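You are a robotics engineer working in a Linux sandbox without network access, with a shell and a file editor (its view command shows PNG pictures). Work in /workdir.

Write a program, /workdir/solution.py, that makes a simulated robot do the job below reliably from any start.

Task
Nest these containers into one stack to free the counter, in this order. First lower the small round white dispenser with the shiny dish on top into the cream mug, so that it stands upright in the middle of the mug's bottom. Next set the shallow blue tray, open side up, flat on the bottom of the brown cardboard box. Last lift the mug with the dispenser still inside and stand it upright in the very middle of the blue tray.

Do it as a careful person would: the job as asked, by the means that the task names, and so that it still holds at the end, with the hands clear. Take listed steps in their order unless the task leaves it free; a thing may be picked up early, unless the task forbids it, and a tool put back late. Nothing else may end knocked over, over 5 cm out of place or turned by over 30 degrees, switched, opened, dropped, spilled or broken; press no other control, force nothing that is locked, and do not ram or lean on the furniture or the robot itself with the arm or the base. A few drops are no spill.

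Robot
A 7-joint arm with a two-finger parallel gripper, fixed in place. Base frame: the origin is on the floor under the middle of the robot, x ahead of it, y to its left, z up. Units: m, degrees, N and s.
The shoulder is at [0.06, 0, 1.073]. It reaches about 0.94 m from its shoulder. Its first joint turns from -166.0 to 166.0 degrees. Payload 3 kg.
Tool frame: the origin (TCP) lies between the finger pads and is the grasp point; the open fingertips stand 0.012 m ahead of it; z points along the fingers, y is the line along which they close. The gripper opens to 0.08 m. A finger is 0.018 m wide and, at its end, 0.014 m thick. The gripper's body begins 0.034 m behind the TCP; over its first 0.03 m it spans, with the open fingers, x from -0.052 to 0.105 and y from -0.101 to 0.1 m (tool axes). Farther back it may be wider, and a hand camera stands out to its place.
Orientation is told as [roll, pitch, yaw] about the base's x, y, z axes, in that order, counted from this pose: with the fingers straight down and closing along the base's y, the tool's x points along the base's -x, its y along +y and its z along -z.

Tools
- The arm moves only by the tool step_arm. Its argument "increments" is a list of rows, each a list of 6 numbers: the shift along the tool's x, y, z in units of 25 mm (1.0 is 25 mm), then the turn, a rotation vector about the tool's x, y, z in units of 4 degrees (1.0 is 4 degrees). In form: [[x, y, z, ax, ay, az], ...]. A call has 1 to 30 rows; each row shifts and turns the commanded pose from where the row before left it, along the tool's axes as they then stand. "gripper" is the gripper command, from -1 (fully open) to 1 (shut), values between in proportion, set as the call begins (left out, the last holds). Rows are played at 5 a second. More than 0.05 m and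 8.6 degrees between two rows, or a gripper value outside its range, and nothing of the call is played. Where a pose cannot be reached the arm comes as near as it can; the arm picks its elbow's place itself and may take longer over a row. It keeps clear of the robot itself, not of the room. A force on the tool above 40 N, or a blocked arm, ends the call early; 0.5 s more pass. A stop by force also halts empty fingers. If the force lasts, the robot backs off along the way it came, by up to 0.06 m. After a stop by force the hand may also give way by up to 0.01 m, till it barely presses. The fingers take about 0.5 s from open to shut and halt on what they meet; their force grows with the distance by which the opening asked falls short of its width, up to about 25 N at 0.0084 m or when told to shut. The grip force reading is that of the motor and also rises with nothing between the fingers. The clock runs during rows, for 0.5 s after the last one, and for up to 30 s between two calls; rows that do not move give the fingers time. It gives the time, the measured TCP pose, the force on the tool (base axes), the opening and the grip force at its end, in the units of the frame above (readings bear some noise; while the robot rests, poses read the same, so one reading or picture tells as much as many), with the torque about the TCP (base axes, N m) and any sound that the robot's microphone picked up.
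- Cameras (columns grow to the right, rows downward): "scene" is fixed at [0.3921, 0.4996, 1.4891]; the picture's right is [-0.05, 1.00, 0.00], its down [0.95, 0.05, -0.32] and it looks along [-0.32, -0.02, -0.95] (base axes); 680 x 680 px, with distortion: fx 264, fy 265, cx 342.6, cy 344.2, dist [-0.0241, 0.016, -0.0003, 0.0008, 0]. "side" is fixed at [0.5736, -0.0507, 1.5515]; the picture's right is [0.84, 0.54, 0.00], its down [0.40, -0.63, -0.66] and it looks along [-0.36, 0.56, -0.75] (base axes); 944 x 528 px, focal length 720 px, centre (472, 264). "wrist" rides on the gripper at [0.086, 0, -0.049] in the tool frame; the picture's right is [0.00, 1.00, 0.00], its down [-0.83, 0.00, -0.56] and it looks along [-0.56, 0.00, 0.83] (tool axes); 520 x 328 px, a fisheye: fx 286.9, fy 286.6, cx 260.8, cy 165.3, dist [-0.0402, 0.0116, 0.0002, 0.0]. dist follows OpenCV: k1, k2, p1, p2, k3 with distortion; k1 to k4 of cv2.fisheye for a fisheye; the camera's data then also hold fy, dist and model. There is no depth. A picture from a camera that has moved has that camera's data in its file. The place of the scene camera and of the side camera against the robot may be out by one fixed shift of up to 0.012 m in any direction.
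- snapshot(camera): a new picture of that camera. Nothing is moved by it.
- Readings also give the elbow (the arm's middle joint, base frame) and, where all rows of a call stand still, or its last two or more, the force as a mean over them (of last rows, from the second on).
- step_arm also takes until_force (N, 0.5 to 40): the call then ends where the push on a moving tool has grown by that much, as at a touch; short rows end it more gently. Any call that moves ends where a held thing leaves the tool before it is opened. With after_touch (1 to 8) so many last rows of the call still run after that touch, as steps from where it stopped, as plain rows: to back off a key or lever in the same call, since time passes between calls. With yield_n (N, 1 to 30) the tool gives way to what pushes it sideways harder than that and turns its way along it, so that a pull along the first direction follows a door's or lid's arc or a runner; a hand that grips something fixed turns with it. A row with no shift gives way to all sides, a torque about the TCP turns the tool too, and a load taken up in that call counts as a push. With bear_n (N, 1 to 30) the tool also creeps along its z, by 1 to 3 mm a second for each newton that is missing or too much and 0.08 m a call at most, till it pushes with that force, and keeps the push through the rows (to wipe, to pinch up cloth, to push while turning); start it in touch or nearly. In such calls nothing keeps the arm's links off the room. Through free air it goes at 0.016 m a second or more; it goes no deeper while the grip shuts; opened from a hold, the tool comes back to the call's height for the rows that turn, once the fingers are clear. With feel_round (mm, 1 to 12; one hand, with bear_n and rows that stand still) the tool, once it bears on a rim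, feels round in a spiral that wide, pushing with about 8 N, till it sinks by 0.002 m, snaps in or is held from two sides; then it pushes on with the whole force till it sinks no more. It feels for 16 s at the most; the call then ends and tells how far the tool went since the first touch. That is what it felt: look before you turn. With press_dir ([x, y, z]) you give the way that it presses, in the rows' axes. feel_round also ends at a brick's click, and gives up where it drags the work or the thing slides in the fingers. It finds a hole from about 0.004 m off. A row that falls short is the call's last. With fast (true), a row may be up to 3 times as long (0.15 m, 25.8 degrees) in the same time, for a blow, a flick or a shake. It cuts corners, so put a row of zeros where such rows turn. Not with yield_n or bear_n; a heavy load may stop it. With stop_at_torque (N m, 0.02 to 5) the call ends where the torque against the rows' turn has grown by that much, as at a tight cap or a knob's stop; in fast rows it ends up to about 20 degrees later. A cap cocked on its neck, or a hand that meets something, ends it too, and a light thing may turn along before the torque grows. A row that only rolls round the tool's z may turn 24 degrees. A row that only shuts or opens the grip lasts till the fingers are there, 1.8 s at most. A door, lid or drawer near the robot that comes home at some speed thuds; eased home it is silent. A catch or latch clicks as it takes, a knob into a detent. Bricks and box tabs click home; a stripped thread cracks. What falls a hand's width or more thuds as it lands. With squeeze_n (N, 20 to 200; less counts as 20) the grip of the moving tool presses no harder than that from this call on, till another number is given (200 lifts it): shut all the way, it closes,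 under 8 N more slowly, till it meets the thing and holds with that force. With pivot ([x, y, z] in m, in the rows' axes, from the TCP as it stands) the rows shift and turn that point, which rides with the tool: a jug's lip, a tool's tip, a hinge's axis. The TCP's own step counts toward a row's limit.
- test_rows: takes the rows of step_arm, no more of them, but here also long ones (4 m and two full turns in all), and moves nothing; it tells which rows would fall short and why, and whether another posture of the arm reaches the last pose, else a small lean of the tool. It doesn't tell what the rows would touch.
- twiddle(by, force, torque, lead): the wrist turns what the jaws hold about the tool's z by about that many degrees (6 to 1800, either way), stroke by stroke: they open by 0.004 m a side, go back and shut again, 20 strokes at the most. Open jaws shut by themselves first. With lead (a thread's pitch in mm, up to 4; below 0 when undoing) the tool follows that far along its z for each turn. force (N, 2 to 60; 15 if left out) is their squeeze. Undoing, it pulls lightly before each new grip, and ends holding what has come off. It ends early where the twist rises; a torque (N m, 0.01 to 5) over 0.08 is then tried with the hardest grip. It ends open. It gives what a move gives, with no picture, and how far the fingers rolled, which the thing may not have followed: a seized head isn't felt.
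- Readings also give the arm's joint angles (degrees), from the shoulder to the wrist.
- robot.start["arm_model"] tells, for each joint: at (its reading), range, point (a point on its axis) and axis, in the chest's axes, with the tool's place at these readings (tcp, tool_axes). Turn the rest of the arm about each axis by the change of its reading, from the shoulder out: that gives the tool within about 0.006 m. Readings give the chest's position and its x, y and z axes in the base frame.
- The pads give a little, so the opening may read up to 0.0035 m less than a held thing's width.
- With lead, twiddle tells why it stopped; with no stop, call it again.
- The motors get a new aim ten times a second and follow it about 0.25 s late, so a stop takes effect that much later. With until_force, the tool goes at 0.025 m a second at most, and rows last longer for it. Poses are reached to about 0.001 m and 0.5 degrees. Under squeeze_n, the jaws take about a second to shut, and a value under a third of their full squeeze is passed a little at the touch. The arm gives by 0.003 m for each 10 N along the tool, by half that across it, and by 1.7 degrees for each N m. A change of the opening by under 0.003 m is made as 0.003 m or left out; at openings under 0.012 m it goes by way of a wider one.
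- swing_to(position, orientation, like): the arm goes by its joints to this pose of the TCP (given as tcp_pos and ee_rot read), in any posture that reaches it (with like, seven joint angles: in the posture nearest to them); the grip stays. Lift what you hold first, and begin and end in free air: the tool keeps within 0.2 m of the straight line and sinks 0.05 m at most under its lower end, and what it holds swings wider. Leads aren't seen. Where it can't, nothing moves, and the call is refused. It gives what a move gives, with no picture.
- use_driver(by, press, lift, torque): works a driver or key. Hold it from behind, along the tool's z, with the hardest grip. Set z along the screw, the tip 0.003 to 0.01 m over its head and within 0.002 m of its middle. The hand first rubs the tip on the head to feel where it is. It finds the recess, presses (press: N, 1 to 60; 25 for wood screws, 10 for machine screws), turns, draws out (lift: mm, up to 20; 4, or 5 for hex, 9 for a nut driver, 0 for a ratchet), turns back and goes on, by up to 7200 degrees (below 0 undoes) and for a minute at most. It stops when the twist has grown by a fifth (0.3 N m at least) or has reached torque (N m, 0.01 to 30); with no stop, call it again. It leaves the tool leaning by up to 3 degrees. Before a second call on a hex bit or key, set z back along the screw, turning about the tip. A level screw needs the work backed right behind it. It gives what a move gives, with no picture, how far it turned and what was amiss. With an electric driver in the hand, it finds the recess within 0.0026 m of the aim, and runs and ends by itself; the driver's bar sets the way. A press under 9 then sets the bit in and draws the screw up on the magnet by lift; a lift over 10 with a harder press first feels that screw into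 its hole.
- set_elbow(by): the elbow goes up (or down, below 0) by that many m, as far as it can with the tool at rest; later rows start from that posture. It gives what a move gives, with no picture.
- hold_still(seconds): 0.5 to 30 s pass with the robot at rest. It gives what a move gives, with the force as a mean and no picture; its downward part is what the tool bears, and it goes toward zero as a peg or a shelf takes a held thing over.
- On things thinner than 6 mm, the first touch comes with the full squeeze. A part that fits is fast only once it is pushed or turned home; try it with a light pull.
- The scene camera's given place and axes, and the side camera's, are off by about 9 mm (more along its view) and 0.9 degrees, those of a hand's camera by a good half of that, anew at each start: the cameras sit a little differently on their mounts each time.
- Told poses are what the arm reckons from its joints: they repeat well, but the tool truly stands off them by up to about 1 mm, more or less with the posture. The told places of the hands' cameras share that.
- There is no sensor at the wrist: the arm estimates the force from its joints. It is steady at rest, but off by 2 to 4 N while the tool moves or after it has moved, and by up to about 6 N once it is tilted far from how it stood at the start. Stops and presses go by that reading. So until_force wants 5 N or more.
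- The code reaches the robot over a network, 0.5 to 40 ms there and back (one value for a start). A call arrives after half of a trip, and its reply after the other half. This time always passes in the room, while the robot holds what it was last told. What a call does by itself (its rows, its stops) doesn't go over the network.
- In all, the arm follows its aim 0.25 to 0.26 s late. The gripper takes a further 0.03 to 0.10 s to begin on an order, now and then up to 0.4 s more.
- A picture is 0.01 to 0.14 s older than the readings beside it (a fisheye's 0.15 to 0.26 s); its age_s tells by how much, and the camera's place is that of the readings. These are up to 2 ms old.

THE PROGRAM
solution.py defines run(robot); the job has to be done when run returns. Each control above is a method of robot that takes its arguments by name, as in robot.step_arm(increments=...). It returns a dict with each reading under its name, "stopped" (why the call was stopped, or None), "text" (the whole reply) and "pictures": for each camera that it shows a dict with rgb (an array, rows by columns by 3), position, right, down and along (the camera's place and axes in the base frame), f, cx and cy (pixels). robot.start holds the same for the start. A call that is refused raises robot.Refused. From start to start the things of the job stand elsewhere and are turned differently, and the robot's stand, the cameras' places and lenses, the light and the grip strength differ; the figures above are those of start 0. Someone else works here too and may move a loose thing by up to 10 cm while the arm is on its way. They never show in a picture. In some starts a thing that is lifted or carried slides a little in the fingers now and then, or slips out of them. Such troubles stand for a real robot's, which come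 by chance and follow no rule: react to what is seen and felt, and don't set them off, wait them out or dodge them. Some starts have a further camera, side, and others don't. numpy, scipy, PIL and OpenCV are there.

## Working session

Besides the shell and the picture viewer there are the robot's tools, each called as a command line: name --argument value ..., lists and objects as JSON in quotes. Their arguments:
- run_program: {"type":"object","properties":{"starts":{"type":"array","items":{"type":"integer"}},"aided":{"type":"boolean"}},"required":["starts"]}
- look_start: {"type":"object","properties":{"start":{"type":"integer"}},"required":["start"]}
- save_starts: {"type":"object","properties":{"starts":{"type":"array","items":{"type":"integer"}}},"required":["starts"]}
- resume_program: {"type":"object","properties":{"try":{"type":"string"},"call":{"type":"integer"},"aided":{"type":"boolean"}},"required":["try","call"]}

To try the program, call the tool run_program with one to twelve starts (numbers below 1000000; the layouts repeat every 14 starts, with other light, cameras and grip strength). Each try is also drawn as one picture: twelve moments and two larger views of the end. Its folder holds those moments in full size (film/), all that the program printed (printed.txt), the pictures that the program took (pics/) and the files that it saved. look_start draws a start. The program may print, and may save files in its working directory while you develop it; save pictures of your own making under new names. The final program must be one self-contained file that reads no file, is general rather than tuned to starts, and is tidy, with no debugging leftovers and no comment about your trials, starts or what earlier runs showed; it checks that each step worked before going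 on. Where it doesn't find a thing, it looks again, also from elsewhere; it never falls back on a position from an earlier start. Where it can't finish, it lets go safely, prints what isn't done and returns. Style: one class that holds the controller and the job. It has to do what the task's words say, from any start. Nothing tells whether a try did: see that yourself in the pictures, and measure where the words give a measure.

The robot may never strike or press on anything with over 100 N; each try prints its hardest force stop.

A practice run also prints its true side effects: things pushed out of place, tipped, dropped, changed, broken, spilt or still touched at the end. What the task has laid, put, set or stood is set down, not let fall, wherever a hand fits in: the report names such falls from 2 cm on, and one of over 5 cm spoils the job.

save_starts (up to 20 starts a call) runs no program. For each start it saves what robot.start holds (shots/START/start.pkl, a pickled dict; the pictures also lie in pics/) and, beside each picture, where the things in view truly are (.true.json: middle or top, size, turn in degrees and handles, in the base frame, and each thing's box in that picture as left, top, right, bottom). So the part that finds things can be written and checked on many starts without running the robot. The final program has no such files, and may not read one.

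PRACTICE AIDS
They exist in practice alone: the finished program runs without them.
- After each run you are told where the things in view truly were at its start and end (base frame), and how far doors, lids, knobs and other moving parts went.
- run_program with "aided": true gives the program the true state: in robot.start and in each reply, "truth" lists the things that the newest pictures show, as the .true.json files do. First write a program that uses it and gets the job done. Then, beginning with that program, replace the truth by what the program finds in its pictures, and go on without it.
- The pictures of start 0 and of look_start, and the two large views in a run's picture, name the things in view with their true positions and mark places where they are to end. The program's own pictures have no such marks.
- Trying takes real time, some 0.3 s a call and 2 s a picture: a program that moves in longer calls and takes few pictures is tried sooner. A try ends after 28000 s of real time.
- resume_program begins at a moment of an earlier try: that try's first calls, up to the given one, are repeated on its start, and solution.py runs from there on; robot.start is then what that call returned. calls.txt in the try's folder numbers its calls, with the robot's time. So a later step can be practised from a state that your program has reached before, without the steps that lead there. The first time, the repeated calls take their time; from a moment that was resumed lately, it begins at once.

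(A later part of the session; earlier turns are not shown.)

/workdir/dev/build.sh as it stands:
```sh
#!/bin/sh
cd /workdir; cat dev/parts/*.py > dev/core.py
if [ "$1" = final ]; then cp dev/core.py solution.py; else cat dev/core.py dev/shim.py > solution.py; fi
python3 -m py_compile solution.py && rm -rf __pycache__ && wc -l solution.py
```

View /workdir/dev/tmp.png

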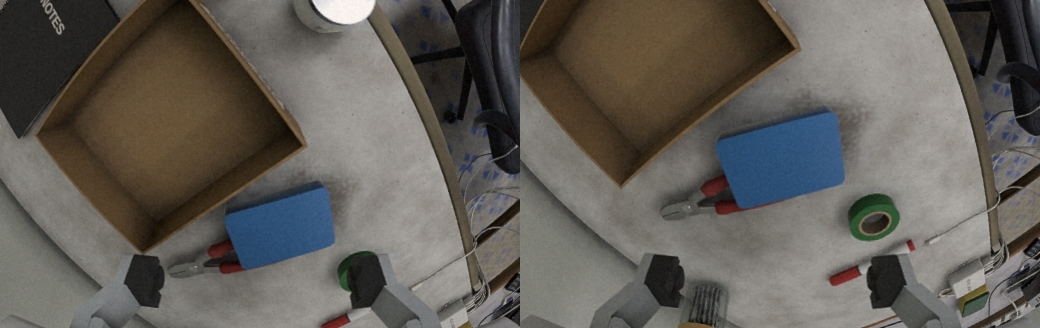

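```bash
cd /workdir && sh dev/build.sh final && wc -l solution.py && awk 'length>120' solution.py | wc -l && grep -n "open(\|pickle\|import \|truth\|shim\|drop_tray" solution.py; python3 -m pyflakes solution.py 2>&1 | head; sed -n 1,330p solution.py
```

```text
1073 solution.py
1073 solution.py
0
7:from itertools import product
8:from types import SimpleNamespace as Record
10:import cv2
11:import numpy as np
12:from scipy.spatial.transform import Rotation
python3.13: No module named pyflakes
"""Nest a dispenser in a mug, a tray in a box, and then the mug in the tray.

The things are found by fitting their outlines to the wrist camera's pictures.
Lengths are in metres and angles in degrees. A thing's own frame has its origin
in the middle of its foot; the mug's handle points along its x axis.
"""
from itertools import product
from types import SimpleNamespace as Record

import cv2
import numpy as np
from scipy.spatial.transform import Rotation

UP = np.array([0.0, 0.0, 1.0])


def attitude(yaw, pitch=0.0, roll=0.0):
    """The tool's axes in the base frame."""
    return Rotation.from_euler('xyz', [roll, pitch, yaw], degrees=True).as_matrix() * [-1, 1, -1]


def angles_of(tool):
    """The yaw, pitch and roll of the tool's axes."""
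    return Rotation.from_matrix(tool * [-1, 1, -1]).as_euler('xyz', degrees=True)[::-1]


def turned(vector):
    """The rotation matrix of a rotation vector in degrees."""
    return Rotation.from_rotvec(vector, degrees=True).as_matrix()


def heading(angle):
    return np.array([np.cos(np.radians(angle)), np.sin(np.radians(angle)), 0.0])


def bearing(vector):
    return np.degrees(np.arctan2(vector[1], vector[0]))


def wrap(angle, middle=0.0):
    return (angle - middle + 180) % 360 - 180 + middle


def span(vector):
    """The level length of a vector."""
    return np.hypot(vector[0], vector[1])


def raised(pose, height):
    """A pose (x, y, z, yaw, pitch, roll) moved straight up."""
    return pose + [0, 0, height, 0, 0, 0]


def lathe(*profile):
    """Points on circles round the z axis, each given as (radius, height)."""
    return np.array([r * heading(a) + z * UP for r, z in profile for a in np.arange(0, 360, 7.5)])


def rounded(half_x, half_y, corner, height):
    """Points on a level rectangle with round corners."""
    return np.array([[sx * (half_x - corner), sy * (half_y - corner), height] + corner * heading(a) * [sx, sy, 0]
                     for sx, sy, a in product((1, -1), (1, -1), range(0, 91, 18))])


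def ring(inner, outer, low, high):
    """Blocks that make a round wall. A block is (yaw, least x, y, z, greatest x, y, z)."""
    side = outer * np.tan(np.radians(15))
    return [(yaw, inner, -side, low, outer, side, high) for yaw in range(0, 360, 30)]


def walls(half_x, half_y, thickness, height):
    """Blocks that make the four walls of an open container."""
    return [(90 * k, a - thickness, -b, 0, a, b, height)
            for k, (a, b) in enumerate([(half_x, half_y), (half_y, half_x)] * 2)]


def fingers(opening):
    """Blocks that make the fingers, in the tool frame."""
    y = opening / 2
    return np.array([(yaw, *block) for yaw in (0, 180)
                     for block in ((-0.009, y, -0.007, 0.009, y + 0.015, 0.012),
                                   (-0.011, y + 0.008, -0.020, 0.011, y + 0.022, -0.007),
                                   (-0.011, y + 0.012, -0.036, 0.011, y + 0.027, -0.020))])


def in_blocks(blocks, points):
    """The points in each block's own axes, and the blocks' least and greatest corners."""
    return points @ turned(blocks[:, :1] * UP), blocks[:, None, 1:4], blocks[:, None, 4:]


def screened(blocks, eye, points, margin):
    """Which points are hidden from the eye by the blocks, grown by the margin."""
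    local, low, high = in_blocks(blocks, np.vstack([eye, points]))
    start, ray = local[:, :1], local[:, 1:] - local[:, :1] + 1e-12
    first, second = (low - margin - start) / ray, (high + margin - start) / ray
    enter, leave = np.where(ray > 0, first, second).max(2), np.where(ray > 0, second, first).min(2)
    return (enter.clip(0, None) < leave.clip(None, 1)).any(0)


def top_points(blocks):
    """Points spread over the blocks' top faces."""
    return np.vstack([np.array(list(product(np.linspace(x0, x1, int((x1 - x0) / 0.008) + 2),
                                            np.linspace(y0, y1, int((y1 - y0) / 0.008) + 2), [z1])))
                      @ turned(yaw * UP).T for yaw, x0, y0, _, x1, y1, z1 in blocks])


def model(half, height, floor, blocks, outlines, enough):
    """A thing's shape. Each outline is a convex body and the kind of edge that it shows."""
    return Record(half=np.array(half), height=height, floor=floor, blocks=np.array(blocks),
                  tops=top_points(blocks), outlines=outlines, enough=enough)


# Points along the middle of the mug's handle, and the outline of its strap.
HANDLE = np.array([[0.050, 0, 0.083], [0.060, 0, 0.081], [0.068, 0, 0.073], [0.071, 0, 0.061],
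                   [0.067, 0, 0.046], [0.058, 0, 0.033]])
STRAP = np.array([[0.040 + (x - 0.040) * size, side * y, 0.056 + (z - 0.056) * size]
                  for x, z in ((0.036, 0.0905), (0.052, 0.084), (0.061, 0.083), (0.070, 0.074), (0.076, 0.059),
                               (0.073, 0.0435), (0.0625, 0.0265), (0.036, 0.016))
                  for y, size in ((0.003, 1), (0.0065, 0.943)) for side in (1, -1)])
MODELS = {
    'box': model((0.0996, 0.0848), 0.0604, 0.0027, walls(0.0996, 0.0848, 0.003, 0.0604),
                 [(np.vstack([rounded(0.0996, 0.0848, 0.0002, z) for z in (0, 0.0604)]), 'warm')], 0.8),
    'tray': model((0.055, 0.040), 0.0178, 0.002,
                  walls(0.055, 0.040, 0.002, 0.0178) + [(0, -0.054, -0.039, 0, 0.054, 0.039, 0.002)],
                  [(np.vstack([rounded(0.0550, 0.0400, 0.0083, 0.0178),
                               rounded(0.0542, 0.0391, 0.0083, 0.0005)]), 'blue')], 0.75),
    'mug': model((0.038, 0.038), 0.095, 0.0065,
                 ring(0.036, 0.039, 0, 0.095) + ring(0, 0.036, 0.002, 0.005)
                 + [(0, 0.036, -0.009, 0.018, 0.060, 0.009, 0.091), (0, 0.056, -0.009, 0.035, 0.078, 0.009, 0.083)],
                 [(lathe((0.0376, 0.003), (0.0388, 0.030), (0.0398, 0.0944)), 'any'),
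                  (lathe((0.0362, 0.0949)), 'dark')], 0.6),
    'dispenser': model((0.0238, 0.0238), 0.069, None, ring(0, 0.028, 0, 0.051) + ring(0, 0.024, 0.047, 0.070),
                       [(lathe((0.0238, 0.0691), (0.0221, 0.065)), 'any'),
                        (lathe((0.0279, 0.003), (0.0281, 0.0508), (0.024, 0.0551)), 'any'),
                        (lathe((0.024, 0.0551)), 'dark')], 0.6),
}
HOLDER = {'dispenser': 'mug', 'tray': 'box', 'mug': 'tray'}
ROUND = ('mug', 'dispenser')

# For each thing: how far below its top the fingertips go, and the hand's openings round it.
HOLDS = {'dispenser': Record(depth=0.006, approach=0.072, held=(0.042, 0.051), release=0.056),
         'tray': Record(depth=0.007, approach=0.020, held=(0.0005, 0.004), release=0.012),
         'mug': Record(depth=0.022, approach=0.080, held=(0.070, 0.082), release=0.080)}
FINGERTIP = 0.012
HAND_BODY = (0, -0.052, -0.104, -0.150, 0.105, 0.104, -0.035)
FULL_STRETCH = 0.708
NOMINAL_COUNTER = 0.75
LIFT = 0.025
SWINGS = (0, -22.5, 22.5, -45, 45)
BORNE = 5.0  # The rise in the push from below (N) which tells that a thing has landed.
TWISTS = (3.5, -3, 0.5, 6.5, -6.5, 0)  # The mug fits the tray snugly, and is turned to and fro until it goes in.
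ATTEMPTS = 8

# Colour channels that rise outward across an edge; 'any' takes a change of either sign.
EDGE_CHANNELS = {'warm': [[-1, 0, 1]], 'blue': [[1, 0, -1]], 'dark': [[0.3, 0.6, 0.1]],
                 'any': [[0.3, 0.6, 0.1], [1.2, 0, -1.2], [0.6, -1.2, 0.6]]}
# Edges of a black finger pad as the wrist camera sees them, y counted from the pad's face.
PAD_EDGES = np.array([[(0.0088, 0.0070, 0.0095), (0.0088, 0.0020, 0.0095)],
                      [(0.0088, 0.0095, -0.0050), (0.0088, 0.0095, 0.0060)],
                      [(-0.0060, 0.0076, -0.0065), (0.0060, 0.0076, -0.0065)],
                      [(-0.0070, 0.0020, -0.0065), (-0.0070, 0.0070, -0.0065)]])
# How far a thing may be from its expected pose: shifts along x, y, z and turns about them.
STANDING = np.array([0.008, 0.008, 0, 0, 0, 8])
ROUGHLY = np.array([0.012, 0.012, 0, 0, 0, 12])
HANGING = np.array([0.004, 0.004, 0.005, 5, 5, 4])
ASKEW = np.array([0.010, 0.010, 0.012, 12, 12, 8])
MOUNT_SPREAD = np.array([0.004, 0.004, 0.008, 0.6, 0.6, 0.6])


def project(view, points):
    """The pixels at which points of the base frame show."""
    local = (points - view.eye) @ view.axes
    radius = np.hypot(local[..., 0], local[..., 1]) + 1e-9
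    angle = np.arctan2(radius, local[..., 2])
    if not view.fisheye:
        angle = np.tan(angle.clip(0, 1.2))
    angle = angle * (1 + view.dist[0] * angle ** 2 + view.dist[1] * angle ** 4)
    return local[..., :2] * (angle / radius)[..., None] * view.focal + view.centre


def sample(image, pixels):
    """The image's values at rows of pixels."""
    return cv2.remap(image, pixels.astype(np.float32), None, cv2.INTER_LINEAR, borderMode=cv2.BORDER_REPLICATE)


def framed(view, pixels):
    return ((pixels > 4) & (pixels < np.array(view.image.shape[1::-1]) - 5)).all(-1)


def silhouette(view, body):
    """Points a few pixels apart on a convex body's outline, and its direction at each."""
    rays = body - view.eye
    corners = cv2.convexHull((rays[:, :2] / np.maximum(-rays[:, 2:], 1e-3)).astype(np.float32),
                             returnPoints=False)[:, 0]
    corners = np.append(corners, corners[0])
    rays = rays[corners] / np.linalg.norm(rays[corners], axis=1, keepdims=True)
    run = np.append(0, np.cumsum(np.linalg.norm(np.diff(rays, axis=0), axis=1))) * view.focal[0]
    marks = np.arange(0, run[-1], 4.0)
    points = np.stack([np.interp(marks, run, column) for column in body[corners].T], 1)
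    return points, np.diff(body[corners], axis=0)[np.searchsorted(run, marks, side='right') - 1]


def find_edges(view, points, directions, edge, reach):
    """Search across an outline for edges: their offsets in pixels, and a weight for each."""
    pixels = project(view, points)
    along = project(view, points + 1e-4 * directions / np.linalg.norm(directions, axis=1, keepdims=True)) - pixels
    along /= np.linalg.norm(along, axis=1, keepdims=True) + 1e-12
    outward = along[:, ::-1] * [-1, 1]
    slope = np.stack([((project(view, points + 1e-5 * axis) - pixels) * outward).sum(1) / 1e-5
                      for axis in np.eye(3)], 1)
    steps = np.arange(-reach - 2, reach + 3)
    lines = [sample(view.image, (pixels + side * along)[:, None] + steps[:, None] * outward[:, None])
             @ np.transpose(EDGE_CHANNELS[edge]) for side in (-1.5, 0, 1.5)]
    across = (sum(lines)[:, 2:] - sum(lines)[:, :-2]) / 6
    across = np.linalg.norm(across, axis=2) if edge == 'any' else across[..., 0]
    askew = np.linalg.norm(lines[2] - lines[0], axis=2)[:, 2:-2] / 3
    before, peak, after = across[:, :-2], across[:, 1:-1], across[:, 2:]
    is_peak = (peak > before) & (peak >= after) & (peak > 0)
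    weights = (is_peak * peak ** 2 / (peak ** 2 + 0.012 ** 2) * peak ** 2 / (peak ** 2 + 4 * askew ** 2 + 1e-12)
               * (0.5 + peak.clip(0, 0.08) / 0.16))
    offsets = steps[2:-2] + is_peak * 0.5 * (before - after) / np.minimum(before - 2 * peak + after, -1e-9)
    best = np.argsort(-weights, axis=1)[:, :max(4, reach // 3)]
    return Record(points=points, pixels=pixels, outward=outward, slope=slope,
                  offsets=np.take_along_axis(offsets, best, 1), weights=np.take_along_axis(weights, best, 1))


def matched(edges, blur):
    """For each outline point, the offset of the edge near it and how sure that match is."""
    weights = edges.weights * np.exp(-0.5 * (edges.offsets / blur) ** 2)
    total = weights.sum(1)
    return (weights * edges.offsets).sum(1) / (total + 1e-12), total / (total + 0.1)


def agreement(edges, moves, blur):
    """How well an outline would lie on the edges after each row of outward moves in pixels."""
    misses = (edges.offsets - moves[..., None]) / blur
    return np.log(0.15 + (edges.weights * np.exp(-0.5 * misses ** 2)).sum(2)).sum(1)


def leverage(edges, pivot):
    """Pixels that the outline moves outward for a shift, and for a turn about the pivot."""
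    return np.hstack([edges.slope, np.radians(np.cross(edges.points - pivot, edges.slope))])


def chroma_of(image):
    """Each pixel's warmth (red over blue) and redness (red over green), whatever its brightness."""
    red, green, blue = np.moveaxis(np.log(cv2.GaussianBlur(image, (0, 0), 1.2) + 0.01), 2, 0)
    return np.dstack([red - blue, red - green])


def coloured(kind, chroma):
    """Where the chroma is that of a thing: brown, blue, cream or white."""
    warmth, redness = np.moveaxis(chroma, -1, 0)
    return {'box': (warmth > 0.33) & (warmth < 1.0) & (redness > 0.25 * warmth) & (redness < 0.55 * warmth),
            'tray': (warmth < -0.35) & (redness < 0.35 * warmth),
            'mug': (warmth > 0.08) & (warmth < 0.45) & (redness > -0.06) & (redness < 0.12),
            'dispenser': (abs(warmth) < 0.12) & (abs(redness) < 0.08)}[kind].astype(np.float32)


def posed(kind, foot, axes):
    """A thing at a pose, as yet matched to no picture."""
    return Record(kind=kind, model=MODELS[kind], foot=np.array(foot), axes=axes,
                  match=0.0, share=0.0, tint=0.0, score=0.0)


def tilt_of(thing):
    return np.degrees(np.arccos(np.clip(thing.axes[2, 2], -1, 1)))


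def within(thing, holder):
    """Whether a thing's foot lies inside a container."""
    return (abs((thing.foot - holder.foot) @ holder.axes)[:2] < holder.model.half).all()


class Nester:
    """The controller and the job."""

    def __init__(self, robot):
        self.robot = robot
        self.reading = robot.start
        arm = robot.start['arm_model']
        self.shoulder = np.add(robot.start['chest position'], arm['point'][1])
        self.middle_yaw = -np.mean(arm['range'][6])
        self.yaw_range = np.ptp(arm['range'][6]) / 2 - 22
        tcp, tool = self.tool_pose()
        wrist = robot.start['pictures']['wrist']
        self.camera_at, self.camera_along = (wrist['position'] - tcp) @ tool, wrist['along'] @ tool
        self.aim = self.measured_pose(self.azimuth(tcp) - robot.start['joint angles'][6])
        self.counter = NOMINAL_COUNTER
        self.mount = np.zeros(6)
        self.cast = None
        self.things = {}
        self.held = self.grip = self.origin = None
        self.snags = []

    # Moving. A pose of the tool is (x, y, z, yaw, pitch, roll).

    def tool_pose(self):
        return np.array(self.reading['tcp_pos']), attitude(*self.reading['ee_rot'][::-1])

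    def height(self):
        return self.reading['tcp_pos'][2]

    def measured_pose(self, near_yaw):
        roll, pitch, yaw = self.reading['ee_rot']
        return np.array([*self.reading['tcp_pos'], wrap(yaw, near_yaw), pitch, roll])

    def azimuth(self, point):
        return bearing(point[:3] - self.shoulder)

    def pose_at(self, tcp, yaw, pitch=0.0, roll=0.0):
        """The pose with its yaw wound so that it lies in the wrist's range."""
        return np.array([*tcp, wrap(yaw, self.azimuth(tcp) + self.middle_yaw), pitch, roll])

    def stretch(self, pose):
        """How far the arm's last bending joint is from the shoulder."""
        along = attitude(*pose[3:])[:, 2]
        wrist = pose[:3] - 0.207 * along - self.shoulder
        return np.hypot(wrist @ along, np.linalg.norm(np.cross(wrist, along)) - 0.088)

    def reachable(self, pose):
        twist = pose[3] - self.azimuth(pose) - self.middle_yaw
        return self.stretch(pose) <= FULL_STRETCH and abs(twist) <= self.yaw_range

    def drawn_in(self, pose, stretch=FULL_STRETCH):
        """The pose moved toward the robot until it is in reach."""
        pose = pose.copy()
        while self.stretch(pose) > stretch and span(pose[:3] - self.shoulder) > 0.3:
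            pose[:3] -= 0.002 * heading(self.azimuth(pose))
        return pose
```

```bash
cd /workdir && sed -n 330,700p solution.py
```

```text
        return pose

    def drive(self, goal, step=0.03, **options):
        """Send the tool straight to a pose. False if it was stopped on the way."""
        change, step = goal - self.aim, min(step, 0.015) if self.held else step
        count = int(max(np.linalg.norm(change[:3]) / step, np.linalg.norm(change[3:]) / 6)) + 1
        path = [self.aim, *map(self.drawn_in, np.linspace(self.aim, goal, count + 1)[1:-1]), goal]
        rows = []
        for here, there in zip(path, path[1:]):
            axes = attitude(*here[3:])
            turn = Rotation.from_matrix(axes.T @ attitude(*there[3:])).as_rotvec(degrees=True)
            rows.append(np.append((there - here)[:3] @ axes / 0.025, turn / 4).tolist())
        for first in range(0, count, 30):
            self.reading = self.robot.step_arm(increments=rows[first:first + 30], **options)
            if self.reading['stopped']:
                self.aim = self.measured_pose(path[min(first + 15, count)][3])
                return False
        self.aim = goal
        return True

    def move(self, goal, **options):
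        """Go straight to a pose. False if the tool was stopped or did not get there."""
        for _ in range(3):
            if not self.drive(goal, **options):
                break
            error = self.measured_pose(goal[3]) - goal
            if np.linalg.norm(error[:3]) < 0.005 and np.linalg.norm(error[3:]) < 2.5:
                return True
            self.rest()
            self.aim = self.measured_pose(goal[3])
        return False

    def feel_to(self, goal):
        """Go slowly to a pose, stopping at a touch."""
        return self.move(goal, step=0.005, until_force=8)

    def close_in(self, goal):
        """Feel toward a pose, making up for how far the tool stands off its aim."""
        return self.feel_to(goal + self.aim - self.measured_pose(self.aim[3]))

    def rest(self):
        self.reading = self.robot.hold_still(seconds=0.5)

    def open_to(self, opening):
        self.reading = self.robot.step_arm(increments=[[0.0] * 6], gripper=1 - opening / 0.04)

    def clear_height(self, goal):
        """The height at which the hand, and what it holds, passes over everything on the way to a pose."""
        if not self.held:
            return self.counter + 0.15
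        way = np.linspace(self.aim[:2], goal[:2], 20)
        tops = [thing.foot[2] + thing.model.height for thing in self.bystanders(self.held.kind)
                if np.linalg.norm(way - thing.foot[:2], axis=1).min() < np.hypot(*thing.model.half) + 0.13]
        sag = np.sin(np.radians(180 - tilt_of(self.held))) * self.held.model.half[0]
        return max([self.counter + 0.03, *tops]) + self.held.foot[2] + sag + 0.018

    def travel(self, goal):
        """Go up to a clear height, across, and down to a pose; wide turns are made with the arm drawn in."""
        across = span(goal - self.aim) > 0.003 or np.linalg.norm((goal - self.aim)[3:]) > 3
        height = self.clear_height(goal) if across else min(self.aim[2], goal[2])
        start, end = (raised(pose, max(0.0, height - pose[2])) for pose in (self.aim, goal))
        way = [start, end, goal]
        if np.linalg.norm((end - start)[3:]) > 60:
            way[1:1] = [self.drawn_in(start, 0.66), self.drawn_in(end, 0.66)]
        return all(np.allclose(pose, self.aim, atol=1e-4) or self.move(pose) for pose in way)

    def lower(self, goal):
        """Go down to a pose in short steps, steering by the measured pose. False if borne up before that."""
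        pushes = []
        while self.height() > goal[2] + 0.0005 and self.aim[2] > goal[2] - 0.004:
            miss = goal[:3] - self.reading['tcp_pos']
            step = [*(0.5 * miss[:2]).clip(-0.001, 0.001), max(-0.002, miss[2])]
            if not self.drive(np.array([*(self.aim[:3] + step), *goal[3:]])):
                return False
            pushes.append(self.reading['contact_force'][2])
            if pushes[-1] > np.median(pushes[:3]) + BORNE:
                break
        self.drive(raised(self.aim, max(0.0, self.height() - self.aim[2] - 0.001)))
        return self.height() < goal[2] + 0.002

    # Seeing

    def read_picture(self, picture, cast=None):
        """A white-balanced picture with its camera, and the hand's state beside it."""
        image = cv2.GaussianBlur(picture['rgb'].astype(np.float32) + 1, (0, 0), 0.9)
        bright = image[image[..., 1] >= np.median(image[..., 1])]
        if cast is None:
            cast = np.median(bright / bright[:, 1:2], axis=0)
        image /= cast * np.median(bright[:, 1])
        axes = Rotation.from_matrix(np.transpose([picture[k] for k in ('right', 'down', 'along')])).as_matrix()
        eye = np.array(picture['position'])
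        tcp, tool = self.tool_pose()
        return Record(image=image, cast=cast, chroma=chroma_of(image), fisheye=picture.get('model') == 'fisheye',
                      dist=picture.get('dist', (0, 0)), centre=np.array([picture['cx'], picture['cy']]),
                      focal=np.array([picture['f'], picture.get('fy', picture['f'])]),
                      told_eye=eye, told_axes=axes, eye=eye, axes=axes,
                      tcp=tcp, tool=tool, opening=self.reading['width'])

    def remount(self, view):
        """Correct a wrist view for the way that the camera truly sits on its mount."""
        view.eye = view.told_eye + view.told_axes @ self.mount[:3]
        view.axes = view.told_axes @ turned(self.mount[3:])
        return view

    def shoot(self):
        """A picture from the wrist, once the arm has settled."""
        self.rest()
        view = self.remount(self.read_picture(self.robot.snapshot(camera='wrist')['pictures']['wrist'], self.cast))
        if self.held:
            self.keep(self.in_hand())
        return view

    def visible(self, view, points, owner):
        """Which points lie in the picture, hidden neither by the fingers nor by a thing."""
        hidden = screened(fingers(view.opening), (view.eye - view.tcp) @ view.tool,
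                          (points - view.tcp) @ view.tool, 0.002)
        for thing in {**self.things, owner.kind: owner}.values():
            hidden |= screened(thing.model.blocks, (view.eye - thing.foot) @ thing.axes,
                               (points - thing.foot) @ thing.axes, -0.002 if thing is owner else 0.001)
        return framed(view, project(view, points)) & ~hidden

    def trace(self, view, thing, reach, fewest=15):
        """The edges near the visible part of a thing's outline, or None if too little of it shows."""
        parts, whole = [], 0
        for body, edge in thing.model.outlines:
            points, directions = silhouette(view, body @ thing.axes.T + thing.foot)
            shown = self.visible(view, points, thing)
            whole += len(points)
            if shown.any():
                parts.append(vars(find_edges(view, points[shown], directions[shown], edge, reach)))
        if sum(len(part['points']) for part in parts) < fewest:
            return None
        edges = Record(**{key: np.concatenate([part[key] for part in parts]) for key in parts[0]})
        edges.share = len(edges.points) / whole
        return edges

    def fit(self, view, guess, spread):
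        """The pose near a guess that fits a picture best.

        Its share tells how much of the outline shows, its match how much of that lies on edges,
        and its tint how much of it has the thing's colour inside.
        """
        thing = posed(guess.kind, guess.foot, guess.axes)
        spread = spread * [1, 1, 1, 1, 1, guess.kind not in ROUND]
        reach = int(np.clip(1.5 * spread[0] * view.focal[0] / np.linalg.norm(view.eye - thing.foot), 8, 30))
        edges = self.trace(view, thing, reach)
        if edges is None:
            return thing
        top = thing.model.height * UP
        lever = leverage(edges, thing.foot + thing.axes @ top)
        change, rng = np.zeros(6), np.random.default_rng(0)
        for scale, blur in ((1.0, reach / 6), (0.3, max(1.0, reach / 12))):
            trials = change + np.vstack([np.zeros(6), rng.uniform(-scale, scale, (1000, 6))]) * spread
            change = trials[agreement(edges, trials @ lever.T, blur).argmax()]
        stiffness = 10 / (spread + 1e-9) ** 2
        for blur in (3, 2, 1.5, 1.2, 1.2, 1.2):
            thing.axes = turned(change[3:]) @ guess.axes
            thing.foot = guess.foot + change[:3] + (guess.axes - thing.axes) @ top
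            edges = self.trace(view, thing, 7)
            if edges is None:
                return thing
            offsets, sure = matched(edges, blur)
            lever = leverage(edges, thing.foot + thing.axes @ top)
            change = change + np.linalg.solve(lever.T @ (sure[:, None] * lever) + np.diag(stiffness),
                                              lever.T @ (sure * offsets) - stiffness * change)
        thing.match, thing.share, thing.score = (sure > 0.5).mean(), edges.share, sure.mean()
        inside = sample(view.chroma, (edges.pixels - 3 * edges.outward)[None])[0]
        thing.tint, thing.chroma = coloured(thing.kind, inside).mean(), np.median(inside, axis=0)
        return thing

    def guesses(self, view, kind, rise=0.0):
        """Likely poses of an upright thing so high over the counter: by its round top, or its coloured footprint."""
        shape, height = MODELS[kind], view.eye[2] - self.counter - rise
        cell = max(0.0015, height / 200)
        ticks = np.arange(-1.6 * height, 1.6 * height, cell)
        grid = np.dstack([*np.meshgrid(view.eye[0] + ticks, view.eye[1] + ticks),
                          np.full((len(ticks),) * 2, self.counter + rise)])
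        top = project(view, grid + shape.height * UP)
        size = int(np.hypot(*shape.half) / cell) + 8
        x, y = np.meshgrid(*[np.arange(-size, size + 1) * cell] * 2)
        mask = coloured(kind, view.chroma)
        if kind in ROUND:
            flat = cv2.GaussianBlur(sample(view.image, top), (0, 0), 0.8) @ np.transpose(EDGE_CHANNELS['any'])
            dy, dx = np.gradient(flat, axis=(0, 1))
            field = ((dx + 1j * dy) ** 2).sum(2) / ((dx ** 2 + dy ** 2).sum(2) + 0.015 ** 2) * framed(view, top)
            rim, inner = (np.exp(-0.5 * ((np.hypot(x, y) - shape.half[0] + gap) / cell) ** 2) for gap in (0, 0.004))
            kernel = rim / rim.sum() * np.exp(2j * np.arctan2(y, x))
            roundness = cv2.filter2D(field.real, -1, kernel.real) + cv2.filter2D(field.imag, -1, kernel.imag)
            scores = [roundness * (0.3 + cv2.filter2D(sample(mask, top), -1, inner / inner.sum()))]
        else:
            footprint = (np.minimum(sample(mask, top), sample(mask, project(view, grid))) - 0.3) * framed(view, top)
            scores = []
            for yaw in range(0, 180, 10):
                outside = (abs(np.dstack([x, y]) @ turned(yaw * UP)[:2, :2]) - shape.half).max(2)
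                inside, border = outside < 0, (outside > 0) & (outside < 0.015)
                scores.append(cv2.filter2D(footprint, -1, inside / inside.sum() - border / border.sum()))
        scores = np.dstack(scores)
        best = scores.max(2) * (np.linalg.norm((grid - self.shoulder)[..., :2], axis=2) < 1.05)
        found = []
        while len(found) < 4 and best.max() > 0.2:
            peak = np.unravel_index(best.argmax(), best.shape)
            found.append(posed(kind, grid[peak], turned(10 * scores[peak].argmax() * UP)))
            best[np.linalg.norm(grid - grid[peak], axis=2) < 0.02] = 0
        return found

    def find_handle(self, view, mug):
        """Turn the mug's frame to its handle, roughly by colour and finely by outline. False if that is unclear."""
        strap = posed('mug', mug.foot, mug.axes)
        strap.model = Record(blocks=np.array(ring(0, 0.043, 0, 0.097)), outlines=[(STRAP, 'any')])
        yaws = np.arange(0, 360, 5)
        points = HANDLE @ turned(-yaws[:, None] * UP) @ mug.axes.T + mug.foot
        shown = self.visible(view, points.reshape(-1, 3), strap).reshape(len(yaws), -1)
        unlike = np.linalg.norm(sample(view.chroma, project(view, points)) - mug.chroma, axis=2)
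        score = (np.exp(-(unlike / 0.08) ** 2) * shown).sum(1) / (shown.sum(1) + 1)
        score = sum(np.roll(score, k) for k in (-1, 0, 1)) / 3 - (np.roll(score, 4) + np.roll(score, -4)) / 2
        best = score.argmax()
        strap.axes = mug.axes @ turned(yaws[best] * UP)
        edges = self.trace(view, strap, 10, fewest=8)
        if edges is None or score[best] < max(0.25, 1.7 * np.roll(score, -best)[6:-5].max()):
            return False
        turns = np.linspace(-7, 7, 57)
        best = agreement(edges, turns[:, None] * leverage(edges, mug.foot)[:, 5], 1.0).argmax()
        mug.axes = strap.axes @ turned(turns[best] * UP)
        return True

    @staticmethod
    def trace_pads(view):
        """The edges near the outlines of the two finger pads."""
        starts, ends = np.moveaxis(PAD_EDGES + [0, view.opening / 2, 0], 1, 0)
        points = np.linspace(starts, ends, 6).reshape(-1, 3)
        directions = np.tile(ends - starts, (6, 1))
        return find_edges(view, view.tcp + np.vstack([points, points * [1, -1, 1]]) @ view.tool.T,
                          np.vstack([directions, directions * [-1, 1, -1]]) @ view.tool.T, 'dark', 7)

    def calibrate_roughly(self, views):
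        """Find the wrist camera's shift on its mount from where the finger pads show."""
        shifts = np.array(list(product(np.linspace(-3.4, 3.4, 31), repeat=3))) * MOUNT_SPREAD[:3]
        contrast = 0
        for view in views:
            pads = self.trace_pads(view)
            pixels = project(view, pads.points - (shifts @ view.axes.T)[:, None])
            outer, inner = (sample(view.image[..., 1], pixels + side * pads.outward) for side in (2.5, -2.5))
            contrast = contrast + ((outer - inner) / (outer + inner)).clip(-0.3, 0.3).sum(1)
        self.mount[:3] = shifts[contrast.argmax()]

    def calibrate(self, sightings):
        """Find the camera's mount and the counter's height that make all views of things and pads agree."""
        views = list({id(view): view for view, _ in sightings}.values())
        self.cast = np.median([view.cast for view in views], axis=0)
        spread = np.array([*MOUNT_SPREAD, 0.003, *[0.05, 0.05, 50] * len(MODELS)])
        for blur, apart in ((3, 0.02), (2, 0.008), (1.5, 0.005), (1.5, 0.004)):
            normal, right = np.diag(10 / spread ** 2), np.zeros(len(spread))
            right[:7] = -np.diag(normal)[:7] * [*self.mount, self.counter - NOMINAL_COUNTER]
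            fits = [(view, self.fit(self.remount(view), self.seated(thing), STANDING)) for view, thing in sightings]
            sightings = [(view, thing) for view, thing in fits if thing.match > thing.model.enough]
            latest = {thing.kind: thing for _, thing in sightings}
            for view, thing in sightings + [(view, None) for view in views]:
                if thing and span(thing.foot - latest[thing.kind].foot) > apart:
                    continue
                edges = self.trace(view, thing, 7) if thing else self.trace_pads(view)
                offsets, sure = matched(edges, blur)
                lever = np.zeros((len(offsets), len(spread)))
                lever[:, :6] = -leverage(edges, view.eye) @ np.kron(np.eye(2), view.axes)
                if thing:
                    own, last = leverage(edges, thing.foot), latest[thing.kind]
                    column = 7 + 3 * list(MODELS).index(thing.kind)
                    lever[:, [column, column + 1, 6, column + 2]] = own[:, [0, 1, 2, 5]]
                    turn = wrap(2 * (bearing(thing.axes[:, 0]) - bearing(last.axes[:, 0]))) / 2
                    offsets = offsets + own @ [*(thing.foot - last.foot), 0, 0, turn * (thing.kind not in ROUND)]
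                normal += lever.T @ (sure[:, None] * lever)
                right += lever.T @ (sure * offsets)
            change = np.linalg.solve(normal, right)
            self.mount, self.counter = self.mount + change[:6], self.counter + change[6]

    # Knowing where things are

    def contents(self, kind):
        """The things known to stand in a container, and in those."""
        return [inner for name, thing in self.things.items()
                if HOLDER.get(name) == kind and kind in self.things and within(thing, self.things[kind])
                and not (self.held and self.held.kind == name)
                for inner in (thing, *self.contents(name))]

    def bystanders(self, kind):
        """The things other than this one and its contents."""
        inner = [thing.kind for thing in self.contents(kind)]
        return [thing for name, thing in self.things.items() if name not in (kind, *inner)]

    def keep(self, thing):
        """Note a thing's new pose; its contents go along."""
        for inner in self.contents(thing.kind):
            inner.foot = inner.foot + thing.foot - self.things[thing.kind].foot
        self.things[thing.kind] = thing
        return thing

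    def seated(self, thing):
        """The thing set upright on what is under it: the counter or a container's bottom."""
        floors = [other.foot[2] + other.model.floor for other in self.things.values()
                  if other.model.half[1] > thing.model.half[1] and within(thing, other)]
        return posed(thing.kind, [*thing.foot[:2], max([self.counter, *floors])],
                     turned(bearing(thing.axes[:, 0]) * UP))

    def in_hand(self):
        """The held thing in the base frame."""
        tcp, tool = self.tool_pose()
        return posed(self.held.kind, tcp + tool @ self.held.foot, tool @ self.held.axes)

    def perched(self, thing):
        """Whether a thing leans, or lies higher than what it should stand on."""
        return tilt_of(thing) > 4 or thing.foot[2] > self.seated(thing).foot[2] + 0.005

    def follow(self, view, kind):
        """Refit a thing near where it was last seen. None if it does not show there."""
        last = self.things[kind]
        thing = self.fit(view, self.seated(last), STANDING)
        if kind in ('mug', 'tray') and (thing.match < 0.93 or self.perched(last)):
            free = max((self.fit(view, last, spread) for spread in (HANGING, ASKEW)), key=lambda fit: fit.score)
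            needed = thing.match if self.perched(last) else max(0.9, thing.match + 0.07)
            if free.match > needed and self.perched(free):
                thing = free
        return self.keep(thing) if thing.match > thing.model.enough and thing.tint > 0.5 else None

    def search(self, view, kind):
        """Find a thing anywhere in a picture, or return None. The tray may have come to lie on the box's rim."""
        starts = [self.seated(guess) for guess in self.guesses(view, kind)]
        for spread in (ROUGHLY, ASKEW):
            if spread is ASKEW and kind == 'tray':
                starts += self.guesses(view, kind, MODELS['box'].height)
            fits = [self.fit(view, start, spread) for start in starts]
            fits = [thing for thing in fits if thing.match > thing.model.enough + 0.1 and thing.tint > 0.7
                    and thing.share > (0.45 if spread is ROUGHLY else 0.65)]
            if fits:
                return max(fits, key=lambda thing: thing.score * thing.tint)
        return None

    def spot(self, view, kind):
        """Find a thing in a picture, where it was last seen or elsewhere, and note its pose."""
        near = self.follow(view, kind) if kind in self.things else None
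        if near and near.match > near.model.enough + 0.13:
            return near
        far = self.search(view, kind)
        if not far or near and far.match < near.match + 0.05:
            return near
        self.keep(far)
        return self.follow(view, kind) or far

    def look_at(self, point, turn=0, distance=0.25):
        """Take a picture of a point from above, turned about it; with a full hand, from beside it."""
        yaw = self.azimuth(point) + turn
        for pitch in (self.grip.pitch,) if self.held else (20, 10, 0):
            tool = attitude(yaw, pitch)
            tcp = point - tool @ (self.camera_at + distance * self.camera_along)
            if self.held:
                tcp += 0.1 * tool[:, 1] * (1 if turn < 0 else -1)
            pose = self.pose_at(tcp, yaw, pitch)
            pose[2] = max(pose[2], self.clear_height(pose))
            if self.stretch(pose) < 0.69:
                break
        self.travel(self.drawn_in(pose, 0.69))
        return self.shoot()

    def sweep(self, azimuth):
        """Pictures of the counter from high up, ever farther to both sides of a direction."""
        for turn, radius in ((0, 0.55), (20, 0.6), (-20, 0.5), (0, 0.4), (45, 0.55), (-45, 0.55)):
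            point = self.shoulder * [1, 1, 0] + radius * heading(azimuth + turn) + self.counter * UP
            yield self.look_at(point, distance=0.45)

    def find(self, kind):
        """Look closely at a thing, from other sides and over the whole counter if need be."""
        for _ in range(2):
            for turn, distance in ((0, 0.25), (45, 0.35), (0, 0.25), (-45, 0.35), (45, 0.25)):
```

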